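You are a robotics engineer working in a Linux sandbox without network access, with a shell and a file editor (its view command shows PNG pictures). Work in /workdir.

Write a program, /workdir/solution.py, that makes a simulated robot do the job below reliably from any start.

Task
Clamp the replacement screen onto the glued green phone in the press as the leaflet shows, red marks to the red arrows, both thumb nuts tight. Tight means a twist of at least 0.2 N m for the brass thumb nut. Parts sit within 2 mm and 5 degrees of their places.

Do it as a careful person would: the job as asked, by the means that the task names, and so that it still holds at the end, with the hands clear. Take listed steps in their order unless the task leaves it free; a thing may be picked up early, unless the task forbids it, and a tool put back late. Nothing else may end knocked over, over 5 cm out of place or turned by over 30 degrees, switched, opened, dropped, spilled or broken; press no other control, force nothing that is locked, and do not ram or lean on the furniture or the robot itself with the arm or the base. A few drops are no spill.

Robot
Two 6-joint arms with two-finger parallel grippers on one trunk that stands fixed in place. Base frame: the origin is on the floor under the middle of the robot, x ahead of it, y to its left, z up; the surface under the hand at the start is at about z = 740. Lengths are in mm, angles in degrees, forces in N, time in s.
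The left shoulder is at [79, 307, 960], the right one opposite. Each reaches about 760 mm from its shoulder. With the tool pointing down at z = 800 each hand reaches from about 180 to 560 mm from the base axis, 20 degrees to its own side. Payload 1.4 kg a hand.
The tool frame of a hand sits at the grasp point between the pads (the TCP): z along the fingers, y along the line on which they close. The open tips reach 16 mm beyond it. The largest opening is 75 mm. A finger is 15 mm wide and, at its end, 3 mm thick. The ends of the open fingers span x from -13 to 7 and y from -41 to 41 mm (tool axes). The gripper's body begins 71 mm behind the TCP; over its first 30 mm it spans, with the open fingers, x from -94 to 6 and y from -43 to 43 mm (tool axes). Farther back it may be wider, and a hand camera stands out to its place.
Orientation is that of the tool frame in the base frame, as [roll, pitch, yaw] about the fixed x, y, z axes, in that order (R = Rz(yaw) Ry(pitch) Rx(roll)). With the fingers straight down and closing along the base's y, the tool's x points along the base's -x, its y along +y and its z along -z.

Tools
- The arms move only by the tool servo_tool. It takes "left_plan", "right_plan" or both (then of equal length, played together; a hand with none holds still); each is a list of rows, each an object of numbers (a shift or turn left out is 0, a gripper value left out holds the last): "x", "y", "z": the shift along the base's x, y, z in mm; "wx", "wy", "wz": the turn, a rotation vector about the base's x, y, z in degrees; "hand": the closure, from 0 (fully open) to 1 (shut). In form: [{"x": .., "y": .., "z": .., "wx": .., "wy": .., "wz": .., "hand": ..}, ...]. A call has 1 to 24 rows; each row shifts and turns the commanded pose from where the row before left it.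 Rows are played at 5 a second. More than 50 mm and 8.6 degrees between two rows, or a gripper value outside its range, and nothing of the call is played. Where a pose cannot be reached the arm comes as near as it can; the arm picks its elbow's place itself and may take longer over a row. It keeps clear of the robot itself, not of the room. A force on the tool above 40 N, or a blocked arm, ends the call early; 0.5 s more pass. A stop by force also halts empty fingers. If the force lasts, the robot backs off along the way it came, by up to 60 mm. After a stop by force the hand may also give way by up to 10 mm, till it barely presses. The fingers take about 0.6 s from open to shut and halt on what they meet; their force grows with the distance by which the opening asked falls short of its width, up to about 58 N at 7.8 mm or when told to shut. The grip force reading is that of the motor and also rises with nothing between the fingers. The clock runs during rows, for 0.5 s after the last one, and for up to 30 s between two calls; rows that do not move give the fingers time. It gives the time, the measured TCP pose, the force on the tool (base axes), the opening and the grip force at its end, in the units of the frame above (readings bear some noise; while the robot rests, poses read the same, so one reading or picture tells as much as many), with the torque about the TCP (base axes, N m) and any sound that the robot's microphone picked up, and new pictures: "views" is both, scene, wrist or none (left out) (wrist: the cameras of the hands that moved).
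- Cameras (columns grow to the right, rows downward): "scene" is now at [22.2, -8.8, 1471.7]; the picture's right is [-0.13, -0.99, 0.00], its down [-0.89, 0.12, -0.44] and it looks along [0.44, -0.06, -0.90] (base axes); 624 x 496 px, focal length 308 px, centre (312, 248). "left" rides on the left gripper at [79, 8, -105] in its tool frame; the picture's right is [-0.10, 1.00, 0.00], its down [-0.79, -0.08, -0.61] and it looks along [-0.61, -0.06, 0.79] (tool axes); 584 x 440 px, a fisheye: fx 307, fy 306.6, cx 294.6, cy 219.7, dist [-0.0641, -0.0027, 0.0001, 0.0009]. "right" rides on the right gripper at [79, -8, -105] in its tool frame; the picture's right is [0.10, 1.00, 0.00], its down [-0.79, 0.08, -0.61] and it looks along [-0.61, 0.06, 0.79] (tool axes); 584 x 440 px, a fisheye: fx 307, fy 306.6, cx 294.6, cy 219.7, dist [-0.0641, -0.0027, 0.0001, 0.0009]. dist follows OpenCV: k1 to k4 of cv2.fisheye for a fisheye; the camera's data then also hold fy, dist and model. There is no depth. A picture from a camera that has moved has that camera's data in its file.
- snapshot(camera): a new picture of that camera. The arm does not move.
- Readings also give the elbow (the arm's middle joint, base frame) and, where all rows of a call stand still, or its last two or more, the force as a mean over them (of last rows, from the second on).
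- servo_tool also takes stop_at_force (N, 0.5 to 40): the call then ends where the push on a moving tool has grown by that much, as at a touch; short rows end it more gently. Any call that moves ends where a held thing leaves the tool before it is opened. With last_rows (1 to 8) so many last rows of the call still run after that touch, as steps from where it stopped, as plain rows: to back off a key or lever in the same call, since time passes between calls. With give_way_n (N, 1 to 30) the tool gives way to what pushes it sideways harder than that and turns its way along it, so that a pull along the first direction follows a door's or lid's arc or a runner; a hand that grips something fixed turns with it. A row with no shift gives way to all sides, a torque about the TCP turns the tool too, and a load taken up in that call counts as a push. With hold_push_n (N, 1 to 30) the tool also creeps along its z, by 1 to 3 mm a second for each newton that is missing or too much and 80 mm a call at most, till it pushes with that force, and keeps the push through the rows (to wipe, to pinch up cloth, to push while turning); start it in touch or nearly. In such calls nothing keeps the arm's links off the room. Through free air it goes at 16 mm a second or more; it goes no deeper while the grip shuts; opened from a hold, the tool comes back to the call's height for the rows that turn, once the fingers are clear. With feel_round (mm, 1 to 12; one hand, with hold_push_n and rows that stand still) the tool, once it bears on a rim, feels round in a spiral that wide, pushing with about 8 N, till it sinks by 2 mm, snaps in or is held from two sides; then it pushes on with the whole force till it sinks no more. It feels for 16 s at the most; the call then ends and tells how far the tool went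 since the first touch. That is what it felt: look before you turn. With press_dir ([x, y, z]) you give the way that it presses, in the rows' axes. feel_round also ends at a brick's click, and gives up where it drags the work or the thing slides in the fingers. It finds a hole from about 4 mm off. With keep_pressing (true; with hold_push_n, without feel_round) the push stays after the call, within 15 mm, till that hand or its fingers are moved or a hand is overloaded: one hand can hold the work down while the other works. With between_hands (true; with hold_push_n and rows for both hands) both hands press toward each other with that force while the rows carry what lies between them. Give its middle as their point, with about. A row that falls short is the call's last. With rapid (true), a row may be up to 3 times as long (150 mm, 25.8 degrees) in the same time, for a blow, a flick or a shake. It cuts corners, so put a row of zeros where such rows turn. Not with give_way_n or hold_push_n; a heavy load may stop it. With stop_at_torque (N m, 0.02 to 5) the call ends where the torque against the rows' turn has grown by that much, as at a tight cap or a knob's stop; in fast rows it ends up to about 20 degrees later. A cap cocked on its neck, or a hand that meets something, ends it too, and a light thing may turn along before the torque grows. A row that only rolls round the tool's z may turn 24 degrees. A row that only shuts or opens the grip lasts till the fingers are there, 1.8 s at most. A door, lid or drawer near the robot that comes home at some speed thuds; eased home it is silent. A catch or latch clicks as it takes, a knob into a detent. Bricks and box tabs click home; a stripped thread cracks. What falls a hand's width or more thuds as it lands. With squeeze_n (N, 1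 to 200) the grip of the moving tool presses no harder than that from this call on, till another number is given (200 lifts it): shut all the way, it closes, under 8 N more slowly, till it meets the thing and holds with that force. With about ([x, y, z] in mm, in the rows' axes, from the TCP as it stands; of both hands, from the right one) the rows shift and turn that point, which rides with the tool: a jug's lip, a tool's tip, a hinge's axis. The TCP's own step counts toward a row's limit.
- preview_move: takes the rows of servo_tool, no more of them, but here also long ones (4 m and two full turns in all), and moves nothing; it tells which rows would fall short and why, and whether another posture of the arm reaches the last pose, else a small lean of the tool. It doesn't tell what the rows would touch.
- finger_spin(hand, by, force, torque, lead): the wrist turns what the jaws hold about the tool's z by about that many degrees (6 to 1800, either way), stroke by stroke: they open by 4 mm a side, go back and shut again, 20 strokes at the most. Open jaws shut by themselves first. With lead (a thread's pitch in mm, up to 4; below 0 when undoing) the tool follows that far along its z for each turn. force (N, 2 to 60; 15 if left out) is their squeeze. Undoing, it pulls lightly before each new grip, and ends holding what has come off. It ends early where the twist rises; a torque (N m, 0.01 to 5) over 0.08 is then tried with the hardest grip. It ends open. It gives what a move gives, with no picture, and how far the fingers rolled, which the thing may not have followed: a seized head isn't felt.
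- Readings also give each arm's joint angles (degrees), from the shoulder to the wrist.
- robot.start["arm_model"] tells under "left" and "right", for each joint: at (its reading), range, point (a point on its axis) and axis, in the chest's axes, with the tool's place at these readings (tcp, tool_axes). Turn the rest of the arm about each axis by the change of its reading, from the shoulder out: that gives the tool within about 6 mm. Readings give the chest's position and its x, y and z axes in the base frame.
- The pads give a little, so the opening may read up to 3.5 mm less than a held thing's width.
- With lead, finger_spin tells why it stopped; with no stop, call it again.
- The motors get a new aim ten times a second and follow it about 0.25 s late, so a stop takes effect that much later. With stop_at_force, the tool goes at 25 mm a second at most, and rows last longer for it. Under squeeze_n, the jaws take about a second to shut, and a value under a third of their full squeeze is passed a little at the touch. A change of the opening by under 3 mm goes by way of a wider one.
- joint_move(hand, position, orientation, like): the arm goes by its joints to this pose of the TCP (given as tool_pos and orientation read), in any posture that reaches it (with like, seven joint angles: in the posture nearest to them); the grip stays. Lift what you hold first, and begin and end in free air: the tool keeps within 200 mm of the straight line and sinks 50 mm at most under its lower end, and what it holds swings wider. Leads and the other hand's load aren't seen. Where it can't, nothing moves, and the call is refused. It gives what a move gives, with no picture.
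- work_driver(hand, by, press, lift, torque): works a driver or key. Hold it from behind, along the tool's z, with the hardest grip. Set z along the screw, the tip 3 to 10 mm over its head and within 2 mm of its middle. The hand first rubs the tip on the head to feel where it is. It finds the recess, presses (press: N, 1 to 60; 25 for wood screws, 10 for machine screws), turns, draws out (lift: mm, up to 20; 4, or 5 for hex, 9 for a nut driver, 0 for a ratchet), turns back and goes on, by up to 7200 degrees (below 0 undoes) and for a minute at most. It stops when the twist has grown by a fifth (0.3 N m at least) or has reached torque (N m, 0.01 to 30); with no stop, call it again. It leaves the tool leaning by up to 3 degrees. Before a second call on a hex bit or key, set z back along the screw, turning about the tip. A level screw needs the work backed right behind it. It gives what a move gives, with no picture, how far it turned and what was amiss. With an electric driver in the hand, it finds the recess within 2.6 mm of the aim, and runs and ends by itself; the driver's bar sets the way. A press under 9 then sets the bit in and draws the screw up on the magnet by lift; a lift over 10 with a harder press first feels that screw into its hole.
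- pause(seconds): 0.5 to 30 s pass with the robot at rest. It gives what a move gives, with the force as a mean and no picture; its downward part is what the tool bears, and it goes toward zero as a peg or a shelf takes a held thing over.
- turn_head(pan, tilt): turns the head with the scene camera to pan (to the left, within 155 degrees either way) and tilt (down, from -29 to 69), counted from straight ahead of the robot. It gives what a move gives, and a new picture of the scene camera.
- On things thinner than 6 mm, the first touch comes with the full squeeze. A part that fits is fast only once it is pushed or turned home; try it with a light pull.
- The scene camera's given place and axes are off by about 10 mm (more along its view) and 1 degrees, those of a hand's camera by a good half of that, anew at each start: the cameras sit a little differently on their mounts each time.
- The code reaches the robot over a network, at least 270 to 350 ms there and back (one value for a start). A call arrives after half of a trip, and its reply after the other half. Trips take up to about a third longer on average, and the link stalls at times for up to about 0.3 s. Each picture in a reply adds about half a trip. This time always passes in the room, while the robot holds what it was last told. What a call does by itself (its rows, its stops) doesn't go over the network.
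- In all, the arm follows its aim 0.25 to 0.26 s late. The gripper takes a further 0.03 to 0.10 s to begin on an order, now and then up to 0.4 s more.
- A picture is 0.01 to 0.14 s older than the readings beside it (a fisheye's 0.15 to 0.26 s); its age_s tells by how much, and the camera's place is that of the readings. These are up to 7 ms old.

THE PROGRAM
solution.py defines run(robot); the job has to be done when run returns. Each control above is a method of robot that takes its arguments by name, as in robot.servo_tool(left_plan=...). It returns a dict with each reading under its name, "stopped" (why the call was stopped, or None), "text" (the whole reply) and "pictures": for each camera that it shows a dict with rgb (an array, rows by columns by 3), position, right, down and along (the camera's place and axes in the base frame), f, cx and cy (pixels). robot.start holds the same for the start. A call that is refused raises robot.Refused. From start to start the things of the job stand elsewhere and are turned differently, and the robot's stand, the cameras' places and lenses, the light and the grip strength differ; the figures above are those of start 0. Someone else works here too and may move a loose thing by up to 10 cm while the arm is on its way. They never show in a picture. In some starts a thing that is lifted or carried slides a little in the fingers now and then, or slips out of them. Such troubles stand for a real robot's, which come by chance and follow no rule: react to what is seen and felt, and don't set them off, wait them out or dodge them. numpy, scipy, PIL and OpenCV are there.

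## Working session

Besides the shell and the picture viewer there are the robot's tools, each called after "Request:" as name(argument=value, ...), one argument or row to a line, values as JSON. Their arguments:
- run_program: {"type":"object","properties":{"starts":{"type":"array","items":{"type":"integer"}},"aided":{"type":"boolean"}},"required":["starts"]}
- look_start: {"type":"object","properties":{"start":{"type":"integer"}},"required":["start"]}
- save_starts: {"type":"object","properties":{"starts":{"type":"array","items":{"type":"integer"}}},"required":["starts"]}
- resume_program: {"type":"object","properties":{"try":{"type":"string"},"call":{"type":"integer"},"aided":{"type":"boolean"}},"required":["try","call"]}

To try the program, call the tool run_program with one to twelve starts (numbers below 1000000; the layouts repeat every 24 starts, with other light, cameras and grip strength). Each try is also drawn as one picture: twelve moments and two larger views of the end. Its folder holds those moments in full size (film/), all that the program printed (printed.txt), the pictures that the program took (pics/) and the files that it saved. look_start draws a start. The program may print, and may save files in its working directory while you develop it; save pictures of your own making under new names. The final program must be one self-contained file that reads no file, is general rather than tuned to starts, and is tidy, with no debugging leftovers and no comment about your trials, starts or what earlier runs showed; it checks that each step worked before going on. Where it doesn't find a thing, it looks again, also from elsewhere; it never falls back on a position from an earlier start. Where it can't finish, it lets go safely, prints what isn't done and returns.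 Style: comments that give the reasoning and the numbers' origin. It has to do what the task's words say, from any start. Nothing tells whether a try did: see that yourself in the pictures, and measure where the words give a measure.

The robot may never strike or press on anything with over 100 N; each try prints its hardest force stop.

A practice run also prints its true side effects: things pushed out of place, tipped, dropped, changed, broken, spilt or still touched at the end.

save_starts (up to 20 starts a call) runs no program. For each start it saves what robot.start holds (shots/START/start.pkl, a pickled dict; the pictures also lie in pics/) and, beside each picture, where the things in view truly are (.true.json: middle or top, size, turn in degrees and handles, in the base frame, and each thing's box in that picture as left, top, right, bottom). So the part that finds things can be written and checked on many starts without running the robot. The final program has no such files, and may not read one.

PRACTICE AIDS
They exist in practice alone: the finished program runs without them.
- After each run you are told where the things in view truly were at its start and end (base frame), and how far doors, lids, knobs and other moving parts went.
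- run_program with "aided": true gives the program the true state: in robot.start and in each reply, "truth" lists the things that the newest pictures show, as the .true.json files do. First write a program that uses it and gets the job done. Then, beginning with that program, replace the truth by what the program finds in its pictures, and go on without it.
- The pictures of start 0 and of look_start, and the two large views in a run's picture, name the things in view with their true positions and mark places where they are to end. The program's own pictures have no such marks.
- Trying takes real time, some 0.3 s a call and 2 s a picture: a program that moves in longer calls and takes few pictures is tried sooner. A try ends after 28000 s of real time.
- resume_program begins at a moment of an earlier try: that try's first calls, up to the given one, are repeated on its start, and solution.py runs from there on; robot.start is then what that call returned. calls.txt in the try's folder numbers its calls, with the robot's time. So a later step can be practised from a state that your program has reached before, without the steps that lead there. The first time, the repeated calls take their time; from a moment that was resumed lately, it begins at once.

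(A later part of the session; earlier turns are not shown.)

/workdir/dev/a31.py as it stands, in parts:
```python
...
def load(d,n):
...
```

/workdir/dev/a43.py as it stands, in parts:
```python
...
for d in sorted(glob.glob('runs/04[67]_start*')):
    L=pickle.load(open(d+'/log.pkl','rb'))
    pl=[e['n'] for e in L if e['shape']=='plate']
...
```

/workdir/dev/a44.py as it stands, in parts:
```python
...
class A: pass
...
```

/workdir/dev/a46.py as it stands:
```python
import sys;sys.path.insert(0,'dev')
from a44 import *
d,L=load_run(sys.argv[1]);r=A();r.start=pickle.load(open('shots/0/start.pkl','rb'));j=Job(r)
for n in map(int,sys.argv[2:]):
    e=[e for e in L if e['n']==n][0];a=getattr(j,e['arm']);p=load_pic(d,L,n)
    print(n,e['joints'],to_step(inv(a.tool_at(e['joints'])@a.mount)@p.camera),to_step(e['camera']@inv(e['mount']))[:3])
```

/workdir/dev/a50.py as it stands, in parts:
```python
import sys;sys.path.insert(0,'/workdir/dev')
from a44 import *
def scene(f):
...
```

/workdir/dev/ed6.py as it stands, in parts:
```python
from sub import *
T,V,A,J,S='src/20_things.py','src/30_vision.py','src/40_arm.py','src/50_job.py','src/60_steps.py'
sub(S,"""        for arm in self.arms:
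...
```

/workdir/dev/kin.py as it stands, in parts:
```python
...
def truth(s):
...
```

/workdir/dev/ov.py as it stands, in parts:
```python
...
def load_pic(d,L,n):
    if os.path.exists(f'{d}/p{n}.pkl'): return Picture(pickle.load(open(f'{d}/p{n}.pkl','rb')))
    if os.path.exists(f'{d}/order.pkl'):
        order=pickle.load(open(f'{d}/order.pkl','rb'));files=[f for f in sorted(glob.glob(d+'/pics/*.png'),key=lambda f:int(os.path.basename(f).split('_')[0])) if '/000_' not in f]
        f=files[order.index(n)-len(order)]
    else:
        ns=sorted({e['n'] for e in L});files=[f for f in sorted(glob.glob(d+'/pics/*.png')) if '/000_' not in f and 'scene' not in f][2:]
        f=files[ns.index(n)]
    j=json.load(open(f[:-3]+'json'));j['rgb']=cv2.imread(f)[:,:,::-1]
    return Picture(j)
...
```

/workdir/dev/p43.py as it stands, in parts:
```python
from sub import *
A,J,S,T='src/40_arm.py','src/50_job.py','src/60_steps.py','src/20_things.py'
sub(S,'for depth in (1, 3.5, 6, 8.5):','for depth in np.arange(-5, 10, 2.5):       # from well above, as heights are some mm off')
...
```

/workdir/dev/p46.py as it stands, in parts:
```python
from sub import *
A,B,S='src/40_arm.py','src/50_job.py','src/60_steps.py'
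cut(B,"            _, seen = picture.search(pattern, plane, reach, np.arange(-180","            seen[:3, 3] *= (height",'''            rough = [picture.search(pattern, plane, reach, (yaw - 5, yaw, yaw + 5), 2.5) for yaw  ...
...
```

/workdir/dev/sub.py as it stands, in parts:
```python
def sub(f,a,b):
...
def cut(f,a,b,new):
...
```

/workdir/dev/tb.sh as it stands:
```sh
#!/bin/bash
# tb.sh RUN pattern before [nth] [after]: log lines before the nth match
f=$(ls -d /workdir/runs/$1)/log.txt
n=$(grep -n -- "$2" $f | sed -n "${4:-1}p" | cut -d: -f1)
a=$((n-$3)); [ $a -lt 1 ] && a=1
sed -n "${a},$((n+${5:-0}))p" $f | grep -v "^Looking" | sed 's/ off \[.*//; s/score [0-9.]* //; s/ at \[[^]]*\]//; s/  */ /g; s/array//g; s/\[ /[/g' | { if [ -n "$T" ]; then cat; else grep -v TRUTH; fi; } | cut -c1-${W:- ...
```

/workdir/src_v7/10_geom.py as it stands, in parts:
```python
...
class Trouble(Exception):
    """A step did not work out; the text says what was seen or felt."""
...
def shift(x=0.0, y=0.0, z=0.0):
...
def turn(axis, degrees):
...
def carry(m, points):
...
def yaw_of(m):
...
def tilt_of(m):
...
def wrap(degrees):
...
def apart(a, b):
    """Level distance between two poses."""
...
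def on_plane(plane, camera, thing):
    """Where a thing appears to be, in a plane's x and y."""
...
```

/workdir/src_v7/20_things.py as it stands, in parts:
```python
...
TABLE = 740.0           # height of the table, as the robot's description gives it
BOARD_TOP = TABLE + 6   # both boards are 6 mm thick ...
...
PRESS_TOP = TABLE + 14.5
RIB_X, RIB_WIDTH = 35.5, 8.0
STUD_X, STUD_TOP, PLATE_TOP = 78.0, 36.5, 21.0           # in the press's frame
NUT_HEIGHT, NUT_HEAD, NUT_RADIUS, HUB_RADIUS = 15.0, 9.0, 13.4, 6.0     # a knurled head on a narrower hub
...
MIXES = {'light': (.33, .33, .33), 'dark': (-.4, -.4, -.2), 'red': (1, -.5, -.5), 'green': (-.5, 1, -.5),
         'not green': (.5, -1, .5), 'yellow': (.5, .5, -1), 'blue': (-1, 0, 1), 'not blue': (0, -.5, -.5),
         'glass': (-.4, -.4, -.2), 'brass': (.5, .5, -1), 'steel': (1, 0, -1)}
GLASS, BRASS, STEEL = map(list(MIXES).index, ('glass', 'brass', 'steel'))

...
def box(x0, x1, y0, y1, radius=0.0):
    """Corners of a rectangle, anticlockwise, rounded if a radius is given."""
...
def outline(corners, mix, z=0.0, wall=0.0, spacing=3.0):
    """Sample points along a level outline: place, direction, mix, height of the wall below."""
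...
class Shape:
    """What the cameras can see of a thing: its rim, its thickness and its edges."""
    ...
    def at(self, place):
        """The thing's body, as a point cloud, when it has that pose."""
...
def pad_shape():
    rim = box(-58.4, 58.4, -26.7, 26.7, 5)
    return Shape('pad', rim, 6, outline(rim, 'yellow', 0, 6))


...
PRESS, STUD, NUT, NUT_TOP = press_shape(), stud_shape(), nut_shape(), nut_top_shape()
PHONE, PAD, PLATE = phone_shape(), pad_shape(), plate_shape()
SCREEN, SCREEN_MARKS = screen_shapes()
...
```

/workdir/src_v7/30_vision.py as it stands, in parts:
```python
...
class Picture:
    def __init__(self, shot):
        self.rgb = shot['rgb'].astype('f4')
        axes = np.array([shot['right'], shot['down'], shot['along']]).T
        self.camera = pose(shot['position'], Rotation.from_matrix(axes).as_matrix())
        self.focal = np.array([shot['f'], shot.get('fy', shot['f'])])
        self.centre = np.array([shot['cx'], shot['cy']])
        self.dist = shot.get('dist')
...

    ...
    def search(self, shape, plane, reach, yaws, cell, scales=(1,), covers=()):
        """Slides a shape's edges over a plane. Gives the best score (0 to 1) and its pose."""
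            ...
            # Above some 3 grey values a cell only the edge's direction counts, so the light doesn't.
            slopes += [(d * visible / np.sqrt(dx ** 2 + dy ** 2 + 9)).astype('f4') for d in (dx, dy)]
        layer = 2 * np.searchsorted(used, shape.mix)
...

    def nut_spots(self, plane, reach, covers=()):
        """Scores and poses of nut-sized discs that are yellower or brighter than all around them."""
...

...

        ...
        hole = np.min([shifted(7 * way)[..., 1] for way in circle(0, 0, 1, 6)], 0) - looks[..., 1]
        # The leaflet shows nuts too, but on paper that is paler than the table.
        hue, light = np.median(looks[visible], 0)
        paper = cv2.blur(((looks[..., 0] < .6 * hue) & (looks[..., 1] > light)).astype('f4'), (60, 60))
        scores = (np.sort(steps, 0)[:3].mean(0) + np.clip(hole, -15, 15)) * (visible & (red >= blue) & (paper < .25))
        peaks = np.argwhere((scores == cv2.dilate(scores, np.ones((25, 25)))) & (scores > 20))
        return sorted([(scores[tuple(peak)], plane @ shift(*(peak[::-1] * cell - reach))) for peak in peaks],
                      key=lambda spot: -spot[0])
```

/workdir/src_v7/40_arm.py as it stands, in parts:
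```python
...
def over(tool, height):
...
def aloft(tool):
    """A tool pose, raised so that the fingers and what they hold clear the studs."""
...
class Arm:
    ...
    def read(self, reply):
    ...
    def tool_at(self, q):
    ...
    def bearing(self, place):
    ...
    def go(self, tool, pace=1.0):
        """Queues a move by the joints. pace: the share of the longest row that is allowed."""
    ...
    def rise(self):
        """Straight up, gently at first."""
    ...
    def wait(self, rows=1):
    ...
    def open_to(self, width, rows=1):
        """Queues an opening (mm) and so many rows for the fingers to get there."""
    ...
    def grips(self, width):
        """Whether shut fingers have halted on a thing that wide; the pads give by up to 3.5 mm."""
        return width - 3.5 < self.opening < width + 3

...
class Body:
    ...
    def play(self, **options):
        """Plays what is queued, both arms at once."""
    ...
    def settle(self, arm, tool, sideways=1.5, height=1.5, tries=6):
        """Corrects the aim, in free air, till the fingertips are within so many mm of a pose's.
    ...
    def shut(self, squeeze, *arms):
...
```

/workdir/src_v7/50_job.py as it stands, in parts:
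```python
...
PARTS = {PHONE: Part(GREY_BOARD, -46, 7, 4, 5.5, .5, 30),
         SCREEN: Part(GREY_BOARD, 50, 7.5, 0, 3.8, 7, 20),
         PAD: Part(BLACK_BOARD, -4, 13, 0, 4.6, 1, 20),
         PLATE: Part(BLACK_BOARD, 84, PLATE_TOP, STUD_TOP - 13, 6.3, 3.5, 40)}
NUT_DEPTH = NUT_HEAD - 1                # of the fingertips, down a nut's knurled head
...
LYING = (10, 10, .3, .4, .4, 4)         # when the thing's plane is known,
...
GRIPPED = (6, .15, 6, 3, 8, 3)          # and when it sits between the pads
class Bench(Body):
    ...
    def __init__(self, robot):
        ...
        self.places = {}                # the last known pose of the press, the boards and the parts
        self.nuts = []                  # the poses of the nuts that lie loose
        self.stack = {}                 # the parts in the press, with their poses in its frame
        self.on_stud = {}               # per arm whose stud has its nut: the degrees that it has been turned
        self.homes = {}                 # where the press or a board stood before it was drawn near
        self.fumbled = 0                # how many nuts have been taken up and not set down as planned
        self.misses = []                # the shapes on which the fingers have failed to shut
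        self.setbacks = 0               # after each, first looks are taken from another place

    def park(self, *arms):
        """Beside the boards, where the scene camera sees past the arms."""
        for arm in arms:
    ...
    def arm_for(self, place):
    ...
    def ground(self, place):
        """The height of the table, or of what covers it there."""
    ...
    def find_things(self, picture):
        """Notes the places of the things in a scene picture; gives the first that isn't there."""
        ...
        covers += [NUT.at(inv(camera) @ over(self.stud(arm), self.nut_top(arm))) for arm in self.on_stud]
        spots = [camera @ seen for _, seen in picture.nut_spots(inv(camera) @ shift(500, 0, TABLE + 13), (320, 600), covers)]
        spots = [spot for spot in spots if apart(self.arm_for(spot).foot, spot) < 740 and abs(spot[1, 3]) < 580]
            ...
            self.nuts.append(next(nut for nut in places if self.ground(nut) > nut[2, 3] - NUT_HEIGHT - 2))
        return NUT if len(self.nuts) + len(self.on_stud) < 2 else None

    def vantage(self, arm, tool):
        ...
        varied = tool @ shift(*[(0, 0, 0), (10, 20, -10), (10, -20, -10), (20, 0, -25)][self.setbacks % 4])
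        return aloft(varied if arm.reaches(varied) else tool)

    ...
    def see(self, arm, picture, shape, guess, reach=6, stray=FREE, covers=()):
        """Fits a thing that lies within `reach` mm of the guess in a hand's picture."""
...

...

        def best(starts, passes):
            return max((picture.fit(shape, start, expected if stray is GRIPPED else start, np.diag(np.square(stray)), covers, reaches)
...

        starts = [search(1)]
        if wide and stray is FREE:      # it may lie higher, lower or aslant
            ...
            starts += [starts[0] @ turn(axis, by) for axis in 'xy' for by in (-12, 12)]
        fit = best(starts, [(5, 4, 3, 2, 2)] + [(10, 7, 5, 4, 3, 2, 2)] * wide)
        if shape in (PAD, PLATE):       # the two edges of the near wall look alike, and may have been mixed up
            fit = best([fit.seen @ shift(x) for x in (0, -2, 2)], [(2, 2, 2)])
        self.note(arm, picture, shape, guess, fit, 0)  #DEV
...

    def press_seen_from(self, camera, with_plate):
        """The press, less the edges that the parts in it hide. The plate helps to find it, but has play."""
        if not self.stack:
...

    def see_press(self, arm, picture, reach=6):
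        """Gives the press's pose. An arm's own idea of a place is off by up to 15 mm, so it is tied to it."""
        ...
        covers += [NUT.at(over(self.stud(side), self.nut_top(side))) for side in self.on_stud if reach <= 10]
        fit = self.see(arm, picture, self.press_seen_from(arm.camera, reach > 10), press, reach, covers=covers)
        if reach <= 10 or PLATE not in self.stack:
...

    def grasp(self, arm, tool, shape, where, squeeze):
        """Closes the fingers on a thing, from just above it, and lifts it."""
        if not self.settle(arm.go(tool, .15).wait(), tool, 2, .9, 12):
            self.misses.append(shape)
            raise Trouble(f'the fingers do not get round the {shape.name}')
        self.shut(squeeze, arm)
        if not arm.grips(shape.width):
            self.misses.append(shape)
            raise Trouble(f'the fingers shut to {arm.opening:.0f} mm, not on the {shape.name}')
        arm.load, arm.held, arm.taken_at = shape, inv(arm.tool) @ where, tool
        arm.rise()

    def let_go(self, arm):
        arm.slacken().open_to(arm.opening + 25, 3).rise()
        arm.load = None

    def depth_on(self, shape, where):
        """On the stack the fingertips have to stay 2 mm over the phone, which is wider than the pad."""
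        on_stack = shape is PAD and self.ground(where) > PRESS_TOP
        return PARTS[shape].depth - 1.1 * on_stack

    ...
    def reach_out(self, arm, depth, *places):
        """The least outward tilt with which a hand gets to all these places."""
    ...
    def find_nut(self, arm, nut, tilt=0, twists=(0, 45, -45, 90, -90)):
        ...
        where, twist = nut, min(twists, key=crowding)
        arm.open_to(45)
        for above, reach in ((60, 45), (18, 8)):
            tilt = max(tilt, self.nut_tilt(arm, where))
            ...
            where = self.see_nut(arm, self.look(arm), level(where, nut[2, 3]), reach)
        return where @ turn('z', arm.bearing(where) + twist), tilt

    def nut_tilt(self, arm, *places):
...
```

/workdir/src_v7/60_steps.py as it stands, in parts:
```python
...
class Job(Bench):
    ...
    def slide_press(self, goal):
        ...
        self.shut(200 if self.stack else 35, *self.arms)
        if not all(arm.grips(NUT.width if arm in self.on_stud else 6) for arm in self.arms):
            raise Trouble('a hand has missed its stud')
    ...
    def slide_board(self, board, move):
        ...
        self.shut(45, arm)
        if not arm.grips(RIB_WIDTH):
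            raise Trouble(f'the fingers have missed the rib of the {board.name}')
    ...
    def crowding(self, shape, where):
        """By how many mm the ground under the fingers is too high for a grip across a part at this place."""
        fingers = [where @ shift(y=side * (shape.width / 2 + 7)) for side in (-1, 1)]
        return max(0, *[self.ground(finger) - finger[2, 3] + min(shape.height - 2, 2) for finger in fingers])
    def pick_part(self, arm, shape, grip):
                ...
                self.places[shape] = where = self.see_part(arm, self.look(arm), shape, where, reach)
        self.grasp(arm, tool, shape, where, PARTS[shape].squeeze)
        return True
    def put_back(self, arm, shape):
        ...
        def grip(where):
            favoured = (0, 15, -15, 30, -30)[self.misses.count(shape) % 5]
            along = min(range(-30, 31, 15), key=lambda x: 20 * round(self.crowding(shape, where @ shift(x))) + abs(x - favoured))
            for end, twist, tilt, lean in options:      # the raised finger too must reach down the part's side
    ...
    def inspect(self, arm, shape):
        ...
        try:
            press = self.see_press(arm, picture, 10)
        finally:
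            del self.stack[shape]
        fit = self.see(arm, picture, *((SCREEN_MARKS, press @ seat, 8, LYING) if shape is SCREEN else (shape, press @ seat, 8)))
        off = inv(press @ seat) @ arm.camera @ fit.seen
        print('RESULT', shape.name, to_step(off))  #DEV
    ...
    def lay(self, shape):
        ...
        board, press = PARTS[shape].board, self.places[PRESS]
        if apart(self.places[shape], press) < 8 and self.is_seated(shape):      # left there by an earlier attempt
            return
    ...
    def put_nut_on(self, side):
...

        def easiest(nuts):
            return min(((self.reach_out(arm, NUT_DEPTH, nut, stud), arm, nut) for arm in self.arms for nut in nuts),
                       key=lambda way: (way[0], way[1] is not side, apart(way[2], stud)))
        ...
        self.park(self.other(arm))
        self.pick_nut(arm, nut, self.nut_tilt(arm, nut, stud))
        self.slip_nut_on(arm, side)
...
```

View /workdir/view/a.png

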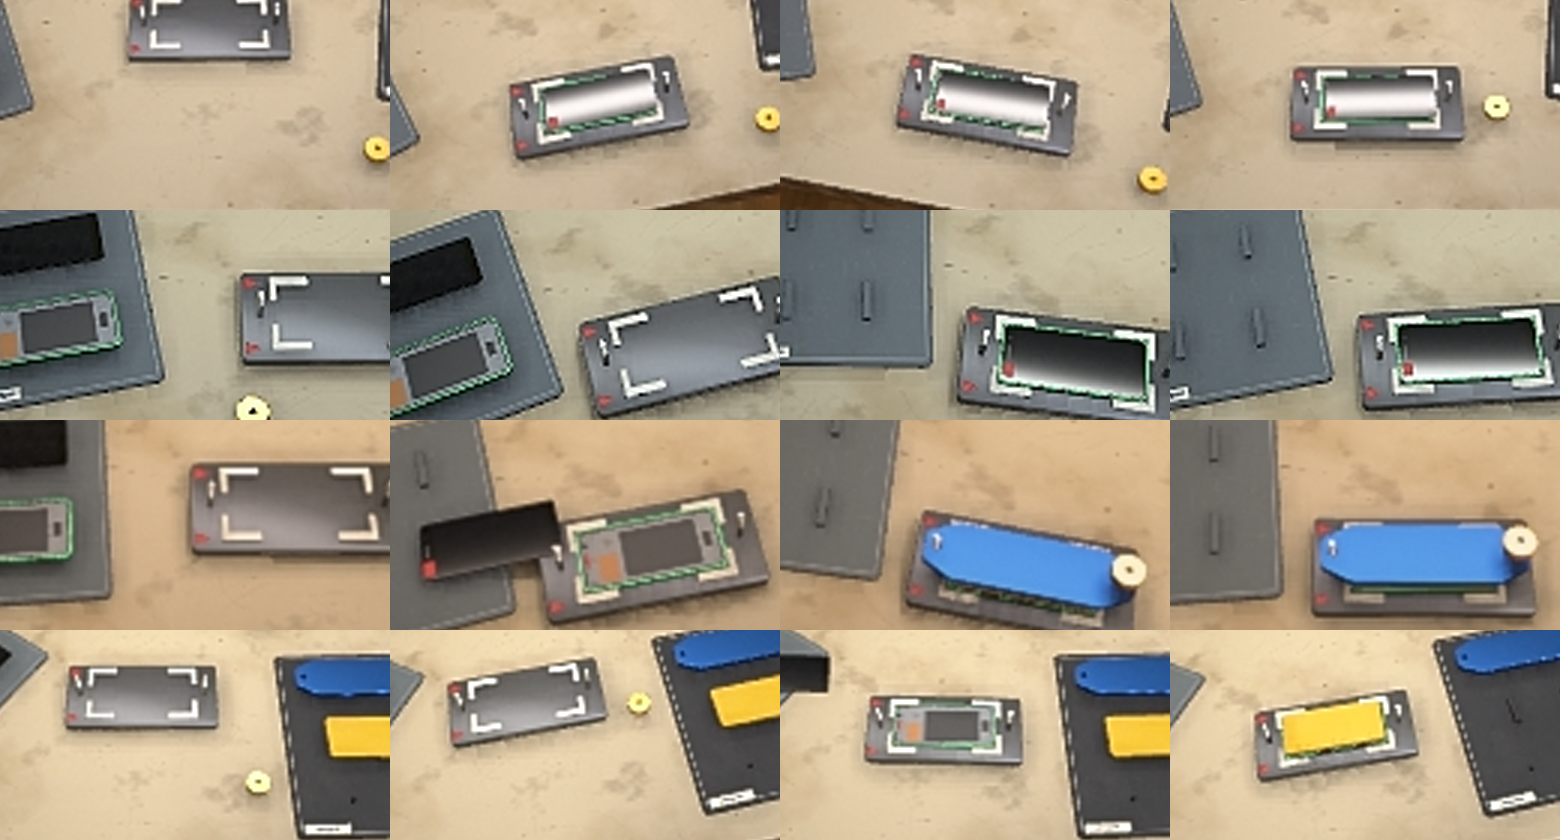

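```bash
cd /workdir && cat dev/sub.py; cat > dev/a51.py <<'E'
import sys;sys.path.insert(0,'/workdir/dev')
from a50 import *
import lib,inspect,textwrap
src=open('src/30_vision.py').read()
old="""            slopes += [(d * visible / np.sqrt(dx ** 2 + dy ** 2 + 9)).astype('f4') for d in (dx, dy)]"""
V={'old':old,
'flip':"""            sign = np.where(cv2.dilate(image.min(2), np.ones((5, 5))) > 200, -1, 1) if m == GLASS else 1
            slopes += [(d * sign * visible / np.sqrt(dx ** 2 + dy ** 2 + 9)).astype('f4') for d in (dx, dy)]""",
'flipopen':"""            sign = np.where(cv2.dilate(cv2.erode(image.min(2), np.ones((3, 3))), np.ones((9, 9))) > np.median(image.min(2))+30, -1, 1) if m == GLASS else 1
            slopes += [(d * sign * visible / np.sqrt(dx ** 2 + dy ** 2 + 9)).astype('f4') for d in (dx, dy)]""",
'red':"""            slopes += [(d * visible * (3 if m==2 else 1) / np.sqrt(dx ** 2 + dy ** 2 + (200 if m==2 else 9))).astype('f4') for d in (dx, dy)]""",
}
F=['047_start49/pics/113','047_start49/pics/129','047_start49/pics/141','047_start50/pics/118','047_start50/pics/138','047_start58/pics/086','047_start60/pics/002','047_start60/pics/150']
for k in sys.argv[1:]:
  G=dict(vars(lib));exec(src.replace(old,V[k]),G);Picture.search=G['Picture'].search;print(k)
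  for f in F:
        picture=scene(f'runs/{f}_scene.png');camera=picture.camera;plane=inv(camera)@shift(500,0,755);pattern=SCREEN
        rough = [picture.search(pattern, plane, (280,600), (yaw - 5, yaw, yaw + 5), 2.5) for yaw in range(0, 360, 15)]
        fine = [picture.search(pattern, seen, (8, 8), range(-3, 4), 1.5, (.97, .985, 1, 1.015, 1.03)) for _, seen in sorted(rough, key=lambda hit: hit[0])[-6:]]
        print(f[9:11],[(round(s,2),*(camera@m)[:2,3].round().astype(int).tolist(),round(yaw_of(camera@m))) for s,m in sorted(fine,key=lambda h:-h[0])[:4]])
E
python dev/a51.py flip flipopen red
```

```text
def sub(f,a,b):
    f='/workdir/'+f;s=open(f).read();assert s.count(a)==1,(f,a,s.count(a));open(f,'w').write(s.replace(a,b))
def cut(f,a,b,new):
    f='/workdir/'+f;s=open(f).read();i=s.index(a);k=s.index(b,i+1) if b else len(s);open(f,'w').write(s[:i]+new+s[k:])
flip
49 [(0.62, 467, -37, -92), (0.62, 478, -39, 88), (0.54, 485, -34, -83), (0.5, 422, 31, 180)]
49 [(0.61, 462, -32, 87), (0.61, 469, -33, -95), (0.5, 449, 39, 180), (0.43, 479, -277, 80)]
49 [(0.63, 462, -34, -92), (0.59, 468, -35, 87), (0.54, 453, 38, 180), (0.46, 472, 338, 20)]
50 [(0.6, 432, -84, -88), (0.59, 438, -115, 92), (0.55, 447, -107, -83), (0.5, 445, -111, -99)]
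50 [(0.52, 491, -436, -101), (0.5, 667, -219, 82), (0.49, 690, -224, -91), (0.48, 667, -219, 83)]
58 [(0.69, 448, 63, -90), (0.52, 479, 70, -81), (0.52, 448, 66, 90), (0.42, 718, 180, -106)]
60 [(0.76, 595, 281, -125), (0.75, 603, 287, -127), (0.66, 603, 287, 53), (0.66, 603, 287, 53)]
60 [(0.77, 556, 231, -90), (0.65, 540, 223, -97), (0.61, 534, 219, 90), (0.56, 543, 222, -83)]
flipopen
49 [(0.58, 428, 0, -90), (0.55, 421, -40, 92), (0.49, 685, -126, -97), (0.45, 431, -38, 101)]
49 [(0.61, 447, -42, 89), (0.53, 446, -17, -90), (0.46, 425, -34, 97), (0.45, 421, -18, -83)]
49 [(0.59, 422, -37, 87), (0.53, 425, -35, -90), (0.44, 769, -157, 172), (0.43, 431, -21, -97)]
50 [(0.48, 386, -119, 88), (0.47, 395, -124, -89), (0.44, 436, -180, 180), (0.31, 680, -120, 73)]
50 [(0.52, 383, -99, -87), (0.47, 427, -179, 180), (0.46, 389, -113, 94), (0.43, 386, -101, -83)]
58 [(0.57, 454, 65, -91), (0.46, 440, 65, 90), (0.4, 405, -129, -177), (0.35, 404, -129, -2)]
60 [(0.76, 595, 281, -125), (0.75, 603, 287, -127), (0.66, 603, 287, 53), (0.66, 603, 287, 53)]
60 [(0.56, 772, -71, 90), (0.54, 768, -82, -90), (0.42, 740, -66, 83), (0.39, 770, 247, 100)]
red
49 [(0.63, 453, -35, -88), (0.52, 428, -2, -102), (0.51, 797, -113, 69), (0.47, 422, -33, 95)]
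49 [(0.58, 455, -30, -90), (0.49, 456, 42, 178), (0.46, 426, 2, -104), (0.45, 796, -141, -115)]
49 [(0.74, 454, -32, -90), (0.53, 437, 1, -103), (0.46, 433, -68, -79), (0.45, 292, 452, 94)]
50 [(0.78, 429, -103, -79), (0.75, 410, -104, -87), (0.62, 456, -98, -66), (0.61, 778, -98, 71)]
50 [(0.77, 408, -106, -88), (0.73, 428, -105, -80), (0.58, 449, -97, -64), (0.55, 422, -132, 94)]
58 [(0.84, 449, 64, -90), (0.69, 479, 70, -81), (0.57, 765, -53, 72), (0.51, 761, -164, -103)]
60 [(0.89, 596, 281, -125), (0.87, 585, 276, -127), (0.65, 584, 276, 55), (0.65, 603, 287, 53)]
60 [(0.9, 540, 222, -92), (0.74, 541, 222, -97), (0.63, 544, 222, -83), (0.61, 525, 217, 90)]
```

```bash
cd /workdir && for k in 1 2; do W=150 dev/tb.sh 047_start61 "stud is not where it was expected |" 7 $k 0; done; W=150 dev/tb.sh 047_start61 "cannot reach.*|" 9 1 0; python dev/ov.py 047_start61 2 2 130,60,460,300 1 280 334
```

```text
hop 5.661807400358271 [-2.82 1.52] [-0.4 -5.6 3. ]
 see#278 r nut's top share 0.80 hits 16 vs guess [-0.04 0.05 0. -0.03 -0.01 -0. ]
 see#278 r press share 0.78 hits 135 vs guess [16.15 -12.8 -14.39 -3.23 -2.53 0.08]
 see#278 r press share 0.55 hits 43 vs guess [2.94 4.18 -2.62 2.37 -3.91 -0.25]
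 see#280 r nut's top share 0.81 hits 17 vs guess [-0.14 -0.06 -0. -0.02 -0.01 0. ]
 see#280 r stud share 0.11 hits 2 vs guess [5.91 1.6 0. 0. -0. -0. ]
TROUBLE call 280 the stud is not where it was expected | work put_nut_on slip_nut_on see_stud see
hop 6.133293071901676 [7.43 8.16] [-1.8 -2. 1. ]
 see#332 r nut's top share 0.90 hits 19 vs guess [-0.02 0.05 0. -0. -0. 0. ]
 see#332 r press share 0.83 hits 161 vs guess [-7.25 11.06 6.35 0.37 1.89 0.24]
 see#332 r press share 0.84 hits 73 vs guess [1.22 -4.69 7.37 1. 1.13 -0.71]
 see#334 r nut's top share 0.95 hits 21 vs guess [0.03 0.02 0. -0. -0. 0. ]
 see#334 r stud share 0.00 hits 0 vs guess [-8. -8. 0. 0. 0. 0.]
TROUBLE call 334 the stud is not where it was expected | work put_nut_on slip_nut_on see_stud see
 settle in 2 calls, to call 370 [-0.46 -0.17 0.09 -1.87 1.75 -0.15]
rest 1.184927915198159 [-3.65 -1.72] [1. 1. 2.7]
 !call 372 servo_tool None ['the right tool went since the first touch: [0.3, -0.1, -0.1]']
 see#373 r nut's top share 0.86 hits 18 vs guess [-1.65 -0.6 0.01 0.01 -0.04 -0. ]
hop -5.667812777210656 [15.71 13.31] [-4.1 -1.1 5.6]
 see#378 r nut's top share 0.81 hits 17 vs guess [0.05 -0.68 0. 0.01 -0.03 -0. ]
 see#378 r press share 0.78 hits 146 vs guess [-21.43 20.88 13.38 1.16 2.57 0.57]
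 see#378 r press share 0.72 hits 44 vs guess [1.69 -8.8 11.25 2.18 2.97 -0.83]
TROUBLE call 378 the right hand cannot reach [446. 93. 828.] | work put_nut_on slip_nut_on
```

View /workdir/view/a.png

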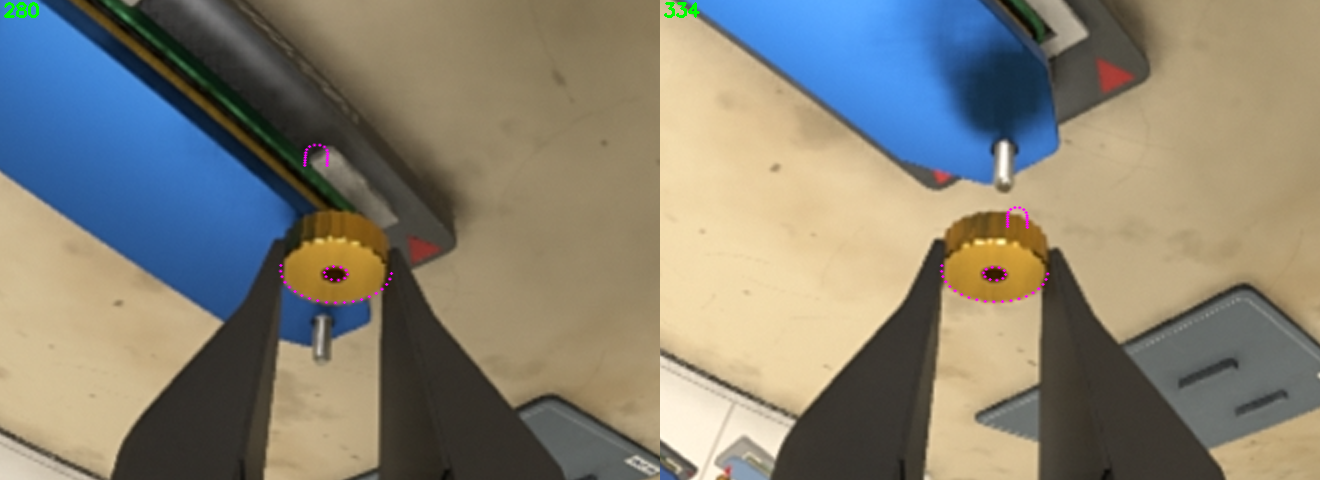

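```bash
cd /workdir && cat > dev/a52.py <<'E'
import glob,re,numpy as np,sys
from collections import defaultdict
R=defaultdict(list)
for f in sorted(glob.glob(f'/workdir/runs/{sys.argv[1]}/log.txt')):
    t=open(f).read()
    for blk in t.split('== pick_nut')[1:]:
        blk=blk.split('\n==')[0];h=blk.split('\n')[0]
        if 'stud' not in blk and 'rest' not in blk: continue
        tilt=int(re.findall(r'\], (\d+)',h)[0])
        g=[np.array(v.split(),float) for v in re.findall(r'press .*vs guess \[([^]]*)\]',blk)]
        R[tilt].append('%s:%d%s%s'%(f.split('start')[1][:-8],blk.count('\nhop'),'T' if 'TROUBLE' in blk else '','(%.1f)'%max(np.hypot(*v[3:5]) for v in g[::2]) if max(np.hypot(*v[3:5]) for v in g[::2])>1.5 else ''))
for k in sorted(R): print(k,' '.join(R[k]))
E
python dev/a52.py '04[1-7]*'; sed -n '/see#26[0-9] r press/,/TROUBLE/p' runs/047_start61/log.txt | head -24 | sed 's/score [0-9.]* //; s/ at \[[^]]*\]//; s/  */ /g' | cut -c1-170
```

```text
0 1:1 12:0T 12:1 13:1 15:3 2:6 2:4 3:6 38:0T 38:1 41:3 8:1 18:2 19:1 20:1 21:1 22:1 23:1 23:1 48:1 53:1 9:3 49:1 51:1 54:1 54:2 56:1 57:1 58:1 60:1 61:3 62:1 63:3
3 16:4 52:1
6 55:1 9:1 57:1
12 22:3
15 15:2 21:1 48:1
18 1:3 38:2 18:2 49:2 62:2 63:2
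21 12:2 13:1T 13:2T 13:4 16:3 3:7 41:1 19:2(1.6) 52:1 53:1 51:2(1.7) 60:2 61:1T(4.1) 61:1T(1.9) 61:1T(2.8)
24 8:1 20:2 52:12T 55:1 56:1 61:3
 see#262 r press share 0.81 hits 153 vs guess [-2.73 -0.2 -0.54 -0.75 0.8 0.63] off [-0.22 1.3 -2.77 -2.41 0.3 1.65]
 see#262 r press share 0.87 hits 76 vs guess [ 0.72 -1.52 1.54 -0.34 -0.16 -0.85] off [-0.22 1.3 -2.77 -2.41 0.3 1.65]
 see#264 r nut's top share 0.90 hits 19 vs guess [-0.05 -0.49 0.01 0. -0.03 -0. ] off [-0.43 1.43 -2.77 -2.56 0.28 1.25]
 see#264 r stud share 1.00 hits 18 vs guess [ 0.27 -1.57 0. 0. 0. -0. ] off [-0.43 1.43 -2.77 -2.56 0.28 1.25]
 nudge [-2.73 -1.42 -0.14 -0.23 0.25 -0.01] [43.64 71.56 28.23 64.99 -0.48 -1.2 ] [ 0.2 -0.43 0.09 -0.35 0.38 0.3 ] -0.02
 nudge [ 1.08 1.1 -0.43 -0.18 0.15 0.08] [43.64 72.36 26.81 65.17 -0.38 -1.31] [ 0.2 -1.24 1.5 -0.93 0.43 0.4 ] 0.36
 nudge [-3.15 -4.04 -0.55 -0.33 0.27 -0.37] [43.63 71.73 28.01 65.36 -0.21 -1.1 ] [ 0.21 -0.6 0.3 0.29 0.26 0.19] 0.03
 nudge [-1.01 0.86 -0.58 -0.18 0.18 -0.14] [43.69 71.67 28.25 64.52 -0.4 -1.1 ] [ 0.15 -0.55 0.07 -0.14 -0.38 -0.51] 0.28
 nudge [ 2.09 0.54 1.64 -0.21 0.02 -0.07] [43.72 71.39 27.88 64.75 0.09 -1.3 ] [ 0.12 -0.26 0.44 -0.38 0.1 -0.48] 0.41
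 nudge [ 0.42 1.07 -3.34 -0.24 0.16 0.62] [43.71 72.39 28.06 64.09 -0.3 -1.6 ] [ 0.13 0.72 0.26 0.29 -0.18 -0.18] 0.64
 settle in 6 calls, to call 270 [-0.32 -0.99 -9.09 -1.29 0.81 -0.02]
rest 4.948303507121523 [-2.82 -2.49] [-0.1 -1.1 3.4]
 !call 272 servo_tool None ['the right tool went since the first touch: [-2.1, -0.1, 0.2]']
 see#273 r nut's top share 0.81 hits 17 vs guess [ 0.4 -0.23 -0. -0.02 -0.02 0. ] off [-0.43 1.43 -2.77 -2.56 0.28 1.25]
hop 5.661807400358271 [-2.82 1.52] [-0.4 -5.6 3. ]
 see#278 r nut's top share 0.80 hits 16 vs guess [-0.04 0.05 0. -0.03 -0.01 -0. ] off [-0.43 1.43 -2.77 -2.56 0.28 1.25]
 see#278 r press share 0.78 hits 135 vs guess [ 16.15 -12.8 -14.39 -3.23 -2.53 0.08] off [-0.43 1.43 -2.77 -2.56 0.28 1.25]
 see#278 r press share 0.55 hits 43 vs guess [ 2.94 4.18 -2.62 2.37 -3.91 -0.25] off [-0.43 1.43 -2.77 -2.56 0.28 1.25]
 see#280 r nut's top share 0.81 hits 17 vs guess [-0.14 -0.06 -0. -0.02 -0.01 0. ] off [-0.43 1.43 -2.77 -2.56 0.28 1.25]
 see#280 r stud share 0.11 hits 2 vs guess [ 5.91 1.6 0. 0. -0. -0. ] off [-0.43 1.43 -2.77 -2.56 0.28 1.25]
 TRUTH put_nut_on phone 446,8,758 -92 t0; screen 446,8,760 -92 t0; pad 447,9,764 -92 t0; plate 446,7,771 -92 t0; nut 423,60,792 -91 t2; nut 443,-70,789 145 t0; base 446,8
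TROUBLE call 280 the stud is not where it was expected | work put_nut_on slip_nut_on see_stud see
```

```bash
cd /workdir && python dev/a46.py 047_start61 262 273 278 280 332 334 373 378; cat > dev/a53.py <<'E'
import sys;sys.path.insert(0,'dev')
from a44 import *
r=A();r.start=pickle.load(open('shots/0/start.pkl','rb'));j=Job(r);N=0
for d in sorted(glob.glob(f'runs/{sys.argv[1]}')):
    L=pickle.load(open(d+'/log.pkl','rb'));order=pickle.load(open(f'{d}/order.pkl','rb'));files=[f for f in sorted(glob.glob(d+'/pics/*.png'),key=lambda f:int(os.path.basename(f).split('_')[0])) if '/000_' not in f]
    out=[]
    for e in {e['n']:e for e in L}.values():
        J=json.load(open(files[order.index(e['n'])-len(order)][:-3]+'json'));a=getattr(j,e['arm']);N+=1
        m=np.linalg.norm((a.tool_at(e['joints'])@a.mount)[:3,3]-J['position'])
        if m>2.5: out.append('%d:%.1f/%d'%(e['n'],m,e['joints'][2]))
    if out: print(d,out)
print(N)
E
python dev/a53.py '04[67]*'
```

```text
262 [43.43 67.12 34.24 62.55 -0.71 -2.  ] [ 1.52  0.8   0.95  0.03 -0.01  0.06] [441.73  89.08 833.34]
273 [44.87 61.42 51.26 48.61  3.11  0.2 ] [ 1.78  0.06 -0.18  0.03 -0.06  0.08] [439.55  90.73 808.72]
278 [43.59 70.9  28.99 66.1  -0.2  -1.2 ] [ 1.28 -0.41  1.8  -0.06 -0.   -0.01] [440.82  86.57 820.89]
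280 [43.31 56.6  56.11 50.1  -0.6  -1.5 ] [ 1.71  0.37 -1.19  0.38 -0.02  0.16] [447.21  93.14 826.4 ]
332 [43.5  67.22 31.49 63.72 -0.7  -1.4 ] [ 2.02  0.65 -0.41  0.21 -0.01  0.02] [440.91  86.28 844.48]
334 [43.08 73.09 24.94 67.69 -0.49 -1.1 ] [ 1.24  0.46  3.22 -0.53 -0.01 -0.05] [425.57  71.69 819.45]
373 [42.69 66.54 38.39 59.07 -2.5  -2.  ] [ 1.9  -4.41  0.13  1.23  0.07  0.23] [448.88  91.02 819.23]
378 [43.63 62.2  41.71 57.16 -0.51 -1.3 ] [ 2.3  -3.41 -1.08  1.04  0.05  0.12] [449.13  96.62 844.26]
runs/046_start19 ['7:4.5/62', '10:4.2/59', '12:4.0/72', '21:4.3/55', '40:4.6/83', '120:2.7/51', '167:3.1/90', '169:3.1/99', '174:3.6/36', '176:3.3/48', '178:3.4/46', '180:3.2/46', '182:2.6/38', '185:3.2/57', '187:3.3/65', '194:3.4/43', '196:3.1/47', '198:3.5/47', '200:2.7/47', '202:2.9/47', '204:3.1/47', '207:3.3/42', '209:4.6/100', '211:3.7/101', '218:4.1/49', '220:4.3/50', '223:3.3/50', '227:3.3/48', '229:3.7/48', '231:3.5/58', '237:3.4/43', '239:3.4/44', '247:3.3/58', '252:3.5/45', '254:3.2/45', '259:3.2/47', '263:3.5/43', '300:3.2/72', '350:3.4/71', '357:3.3/71', '397:3.1/71', '426:3.1/71', '448:3.2/72', '465:4.2/76', '482:4.5/41']
runs/046_start20 ['212:2.5/49']
runs/046_start21 ['148:2.6/86']
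runs/046_start22 ['223:2.6/70', '256:2.9/46', '258:2.7/45', '269:2.5/69', '354:2.6/56', '510:2.5/70']
runs/046_start23 ['445:2.8/48']
runs/046_start52 ['109:2.7/54']
runs/046_start53 ['25:3.1/74']
runs/047_start49 ['193:2.7/61', '250:2.5/45', '377:2.6/54', '638:3.4/49']
runs/047_start54 ['478:2.8/59']
runs/047_start57 ['91:2.8/43', '394:2.5/89']
runs/047_start59 ['113:2.5/68', '127:2.6/55', '129:2.5/54', '137:2.7/56']
runs/047_start60 ['16:2.5/67', '180:2.5/42']
runs/047_start61 ['130:7.6/54', '246:3.3/30', '327:2.5/32', '334:3.5/24', '368:2.8/29', '373:4.8/38', '378:4.3/41', '669:2.5/63', '685:2.7/94']
runs/047_start62 ['160:2.8/47']
runs/047_start63 ['90:2.5/43', '223:2.7/46']
2488
```

```bash
cd /workdir && cat > dev/a54.py <<'E'
import sys;sys.path.insert(0,'dev')
from a44 import *
R=[]
for d in sorted(glob.glob('runs/03[5-9]*')+glob.glob('runs/04[1-7]*')):
    if not os.path.exists(d+'/log.pkl'): continue
    L=pickle.load(open(d+'/log.pkl','rb'));o=[]
    for e in {e['n']:e for e in L[::-1] if e['shape']=='press' and e['n']>12}.values():
        R.append((e['joints'][2],tilt_of(e['camera']@e['seen'])))
        if R[-1][0]<32: o.append('%d/%.1f'%R[-1])
    if o: print(d[5:],*o[:12])
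R=np.array(R)
for a,b in ((0,28),(28,32),(32,36),(36,42),(42,50),(50,200)):
    m=(R[:,0]>=a)&(R[:,0]<b);print(a,b,m.sum(),np.percentile(R[m,1],[50,90,100]).round(1) if m.any() else '')
E
python dev/a54.py
```

```text
035_start11 29/0.2
035_start8 24/0.3 26/0.3 17/0.1 21/0.4 24/0.5 20/0.6 26/0.1 22/0.3 21/0.3 21/0.2 25/0.4
039_start1 26/0.5 30/1.4
039_start5 27/0.3
039_start6 30/0.8 28/0.0 30/0.6 27/0.2 27/0.3 28/0.1 28/0.1 28/0.1 28/0.1 28/0.1 28/0.7 28/0.1
041_start16 25/0.1 31/0.3
041_start8 30/0.2 30/0.7
046_start52 31/0.6 31/1.1
047_start61 31/1.9 28/4.1 30/0.4
0 28 18 [0.3 0.5 0.6]
28 32 24 [0.3 1.3 4.1]
32 36 69 [0.5 1.1 4.2]
36 42 271 [0.3 1.2 4.3]
42 50 1777 [0.1 0.5 5.7]
50 200 2987 [0.2 0.6 3.5]
```

```bash
cd /workdir && cat > dev/p47.py <<'E'
import sys;sys.path.insert(0,'/workdir/dev')
from sub import *
T,V,A,J,S='src/20_things.py','src/30_vision.py','src/40_arm.py','src/50_job.py','src/60_steps.py'
sub(T,"""    rim = box(-58.4, 58.4, -26.7, 26.7, 5)
    return Shape('pad', rim, 6, outline(rim, 'yellow', 0, 6))""","""    rim = box(-58.8, 58.8, -26.8, 26.8, 5)
    return Shape('pad', rim, 6, outline(rim, 'yellow', -.4, 5.2))""")
sub(T,"GLASS, BRASS, STEEL = map(list(MIXES).index, ('glass', 'brass', 'steel'))","RED, GLASS, BRASS, STEEL = map(list(MIXES).index, ('red', 'glass', 'brass', 'steel'))")
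sub(V,"""            slopes += [(d * visible / np.sqrt(dx ** 2 + dy ** 2 + 9)).astype('f4') for d in (dx, dy)]""",
"""            # Red marks are small, but show even where glass mirrors a lamp: clear ones count threefold.
            worth, faint = (3, 14) if m == RED else (1, 3)
            slopes += [(worth * d * visible / np.sqrt(dx ** 2 + dy ** 2 + faint ** 2)).astype('f4') for d in (dx, dy)]""")
sub(V,"""        # The leaflet shows nuts too, but on paper that is paler than the table.""","""        # The leaflet shows nuts too, but in front of those lies paper, which is paler than the table.""")
sub(V,""".astype('f4'), (60, 60))""",""".astype('f4'), (40, 60), anchor=(34, 30))""")
sub(A,"return width - 3.5 < self.opening < width + 3","return width - 3.5 < self.opening < width + 2")
sub(J,"""        self.misses = []  ""","""        self.doubted = []               # places where a nut has been looked for in vain
        self.misses = []  """)
cut(J,"        spots = [camera @ seen for _, seen in picture.nut_spots","        return NUT if len","""        nuts = []
        for score, seen in picture.nut_spots(inv(camera) @ shift(500, 0, TABLE + 13), (320, 600), covers):
            # It lies on the highest thing in its line of sight.
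            tops = np.array([PRESS_TOP + PLATE_TOP, PRESS_TOP, BOARD_TOP, TABLE]) + NUT_HEIGHT
            places = [shift(*on_plane(shift(z=top - 2), camera, camera @ seen), top) for top in tops]
            nut = next(nut for nut in places if self.ground(nut) > nut[2, 3] - NUT_HEIGHT - 2)
            if self.reach_out(self.arm_for(nut), NUT_DEPTH, nut) < np.inf and abs(nut[1, 3]) < 580:
                nuts.append((score * .7 ** sum(apart(nut, place) < 30 for place in self.doubted), nut))
        self.nuts = [nut for _, nut in sorted(nuts, key=lambda hit: -hit[0])[:2 - len(self.on_stud)]]
""")
cut(V,"        return sorted([(scores[tuple(peak)]",None,"""        return [(scores[tuple(peak)], plane @ shift(*(peak[::-1] * cell - reach))) for peak in peaks]
""")
sub(J,"return aloft(varied if arm.reaches(varied) else tool)","return aloft(varied if arm.reaches(varied, margin=10) else tool)")
cut(J,"        def best(starts, passes):","        starts = [search(1)]","""        def fits(starts, passes):
            return [picture.fit(shape, start, expected if stray is GRIPPED else start, np.diag(np.square(stray)), covers, reaches)
                    for start in starts for reaches in passes]

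""")
sub(J,"fit = best(starts, [(5, 4, 3, 2, 2)] + [(10, 7, 5, 4, 3, 2, 2)] * wide)","fit = max(fits(starts, [(5, 4, 3, 2, 2)] + [(10, 7, 5, 4, 3, 2, 2)] * wide), key=lambda fit: fit.hits)")
sub(J,"fit = best([fit.seen @ shift(x) for x in (0, -2, 2)], [(2, 2, 2)])","fit = max(fits([fit.seen @ shift(x) for x in (0, -2, 2)], [(2, 2, 2)]), key=lambda fit: fit.share)")
sub(J,'''"""The press, less the edges that the parts in it hide. The plate helps to find it, but has play."""''','''"""The press, less the edges that the parts in it hide. The plate hides most, so it stands in for them."""''')
sub(J,"def see_press(self, arm, picture, reach=6):","def see_press(self, arm, picture, reach=6, with_plate=True):")
sub(J,"self.press_seen_from(arm.camera, reach > 10)","self.press_seen_from(arm.camera, with_plate)")
cut(J,"    def grasp(self","    def let_go",'''    def grasp(self, arm, tool, shape, where, squeeze):
        """Closes the fingers on a thing, from just above it, and lifts it."""
        opening = arm.opening
        self.misses.append(shape)
        for _ in range(6 if shape is SCREEN else 1):
            if not self.settle(arm.go(tool, .15).wait(), tool, 2, .9, 12):
                raise Trouble(f'the fingers do not get round the {shape.name}')
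            self.shut(squeeze, arm)
            print('shut', shape.name, arm.opening, (inv(where) @ arm.tips)[:3, 3])  #DEV
            if arm.grips(shape.width):
                self.misses.pop()
                arm.load, arm.held, arm.taken_at = shape, inv(arm.tool) @ where, tool
                arm.rise()
                return
            # The thin screen is easily passed over, or the wider phone under it is caught instead.
            tool = over(tool, (arm.tool - tool)[2, 3] + np.sign(arm.opening - shape.width))
            arm.open_to(opening, 3)
        raise Trouble(f'the fingers shut to {arm.opening:.0f} mm, not on the {shape.name}')

''')
sub(J,'''have to stay 2 mm over the phone, which is wider than the pad."""
        on_stack = shape is PAD and''','''have to stay over the phone, which is wider than screen and pad."""
        on_stack = shape in (SCREEN, PAD) and''')
sub(J,"""        arm.open_to(45)
        for above, reach in ((60, 45), (18, 8)):""","""        self.doubted.append(nut)
        arm.open_to(45)
        for above, reach in ((60, 45), (18, 8)):""")
sub(J,"""        return where @ turn('z', arm.bearing(where) + twist), tilt""","""        self.doubted.pop()
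        return where @ turn('z', arm.bearing(where) + twist), tilt""")
sub(S,"(shape.width / 2 + 7)) for side","(shape.width / 2 + aside)) for aside in (4, 11) for side")
sub(S,"""        self.grasp(arm, tool, shape, where, PARTS[shape].squeeze)""","""        if self.misses.count(shape) % 2:        # there may be no room beside it for wide open fingers
            self.settle(arm.open_to(shape.width + 7).go(over(tool, 14)).wait(), over(tool, 14), 1, 2)
        self.grasp(arm, tool, shape, where, PARTS[shape].squeeze)""")
sub(S,"""            favoured = (0, 15, -15, 30, -30)[self.misses.count(shape) % 5]
            along = min(range(-30, 31, 15),""","""            favoured = (0, 0, 30, -30, 45, -45, 15)[self.misses.count(shape) % 7]
            along = min(range(-45, 46, 15),""")
cut(S,"""        try:
            press = self.see_press(arm, picture, 10)""","        off = inv(press @ seat)","""        try:
            press = self.see_press(arm, picture, 10, with_plate=False)
            fit = self.see(arm, picture, *((SCREEN_MARKS, press @ seat, 8, LYING) if shape is SCREEN else (shape, press @ seat, 8)))
        except Trouble:
            return False
        finally:
            del self.stack[shape]
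""")
sub(S,"if apart(self.places[shape], press) < 8 and","if apart(self.places[shape], press) < 45 and")
sub(S,"""        def easiest(nuts):
            return min(((self.reach_out(arm, NUT_DEPTH, nut, stud), arm, nut)""","""        def beyond(arm):        # feeling for the stud takes some reach to spare
            return shift(*carry(stud @ turn('z', arm.bearing(stud)), (10, 0, 0)))

        def easiest(nuts):
            return min(((self.reach_out(arm, NUT_DEPTH, nut, beyond(arm)), arm, nut)""")
sub(S,"self.nut_tilt(arm, nut, stud))","self.nut_tilt(arm, nut, beyond(arm)))")
sub(S,"""        if not all(arm.grips(NUT.width if""","""        print('studs', [arm.opening for arm in self.arms])  #DEV
        if not all(arm.grips(NUT.width if""")
sub(S,"""        if not arm.grips(RIB_WIDTH):""","""        print('rib', arm.opening)  #DEV
        if not arm.grips(RIB_WIDTH):""")
E
python dev/p47.py && dev/build.sh && cat > dev/a55.py <<'E'
import sys;sys.path.insert(0,'dev')
from a50 import *
import re
from multiprocessing import Pool
def one(d):
    r=A();r.start=pickle.load(open('shots/0/start.pkl','rb'));j=Job(r);s=int(d.split('start')[1]);T=json.load(open(f'shots/{s%24}/pics/000_scene.true.json'))['things']
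    p=scene(sorted(glob.glob(d+'/pics/*scene.png'))[1]);T=truth(s%24)
    m=j.find_things(p);off=j.places[PRESS][:2,3]-PRESSXY[s%24]
    o=[(int(np.hypot(*(j.places[k][:2,3]-off-T[k.name]['centre'][:2]))),int(wrap(yaw_of(j.places[k])-T[k.name]['yaw']))) for k in PARTS if k.name in T]
    l=[l for l in open(d+'/log.txt') if 'TRUTH survey' in l][0];N=np.array(re.findall(r'nut (-?\d+),(-?\d+)',l),float)
    cov=[sh.at(inv(p.camera)@j.places[sh]) for sh in PARTS]
    sp=sorted([(int(sc),int(np.linalg.norm(N+off-(p.camera@x)[:2,3],axis=1).min())) for sc,x in p.nut_spots(inv(p.camera)@shift(500,0,753),(320,600),cov) if j.reach_out(j.arm_for(p.camera@x),8,p.camera@x)<99])[::-1]
    return s,m and m.name,int(yaw_of(j.places[PRESS])),np.abs(o).max(0).tolist(),sp[:4]
if __name__=='__main__':
  with Pool(2) as P:
    for x in P.imap(one,sorted(glob.glob('runs/04[67]*'))): print(*x)
E
timeout 570 python dev/a55.py
```

```text
18 None -90 [5, 1] [(72, 1), (60, 3)]
19 None -88 [11, 1] [(88, 7), (50, 5)]
20 None -89 [13, 1] [(87, 3), (54, 7)]
21 None -90 [10, 1] [(76, 8), (52, 5)]
22 None -91 [4, 1] [(97, 6), (97, 5)]
23 None -90 [1, 1] [(81, 1), (56, 1), (35, 453)]
48 None -90 [10, 1] [(111, 2), (63, 15)]
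52 None -90 [10, 1] [(85, 8), (47, 4), (22, 470), (21, 189)]
53 None -90 [5, 1] [(98, 4), (58, 6)]
54 None -90 [11, 1] [(84, 4), (60, 1)]
55 None -89 [6, 1] [(95, 4), (63, 6)]
9 None -89 [4, 1] [(95, 2), (62, 11)]
49 None -89 [9, 1] [(93, 4), (67, 4), (37, 172)]
50 None -89 [7, 1] [(80, 3), (65, 6), (24, 232)]
51 None -90 [4, 1] [(82, 1), (57, 4)]
54 None -91 [11, 1] [(84, 4), (58, 1)]
56 None -91 [11, 3] [(103, 7), (59, 7)]
57 None -91 [6, 1] [(65, 11), (48, 3), (27, 194)]
58 nut -91 [3, 1] [(55, 1)]
59 None -90 [6, 2] [(100, 2), (46, 6)]
60 None -91 [11, 0] [(56, 6), (48, 8)]
61 None -90 [6, 2] [(83, 2), (59, 0)]
62 None -90 [16, 2] [(105, 6), (80, 11)]
63 None -89 [8, 1] [(71, 8), (64, 5)]
```

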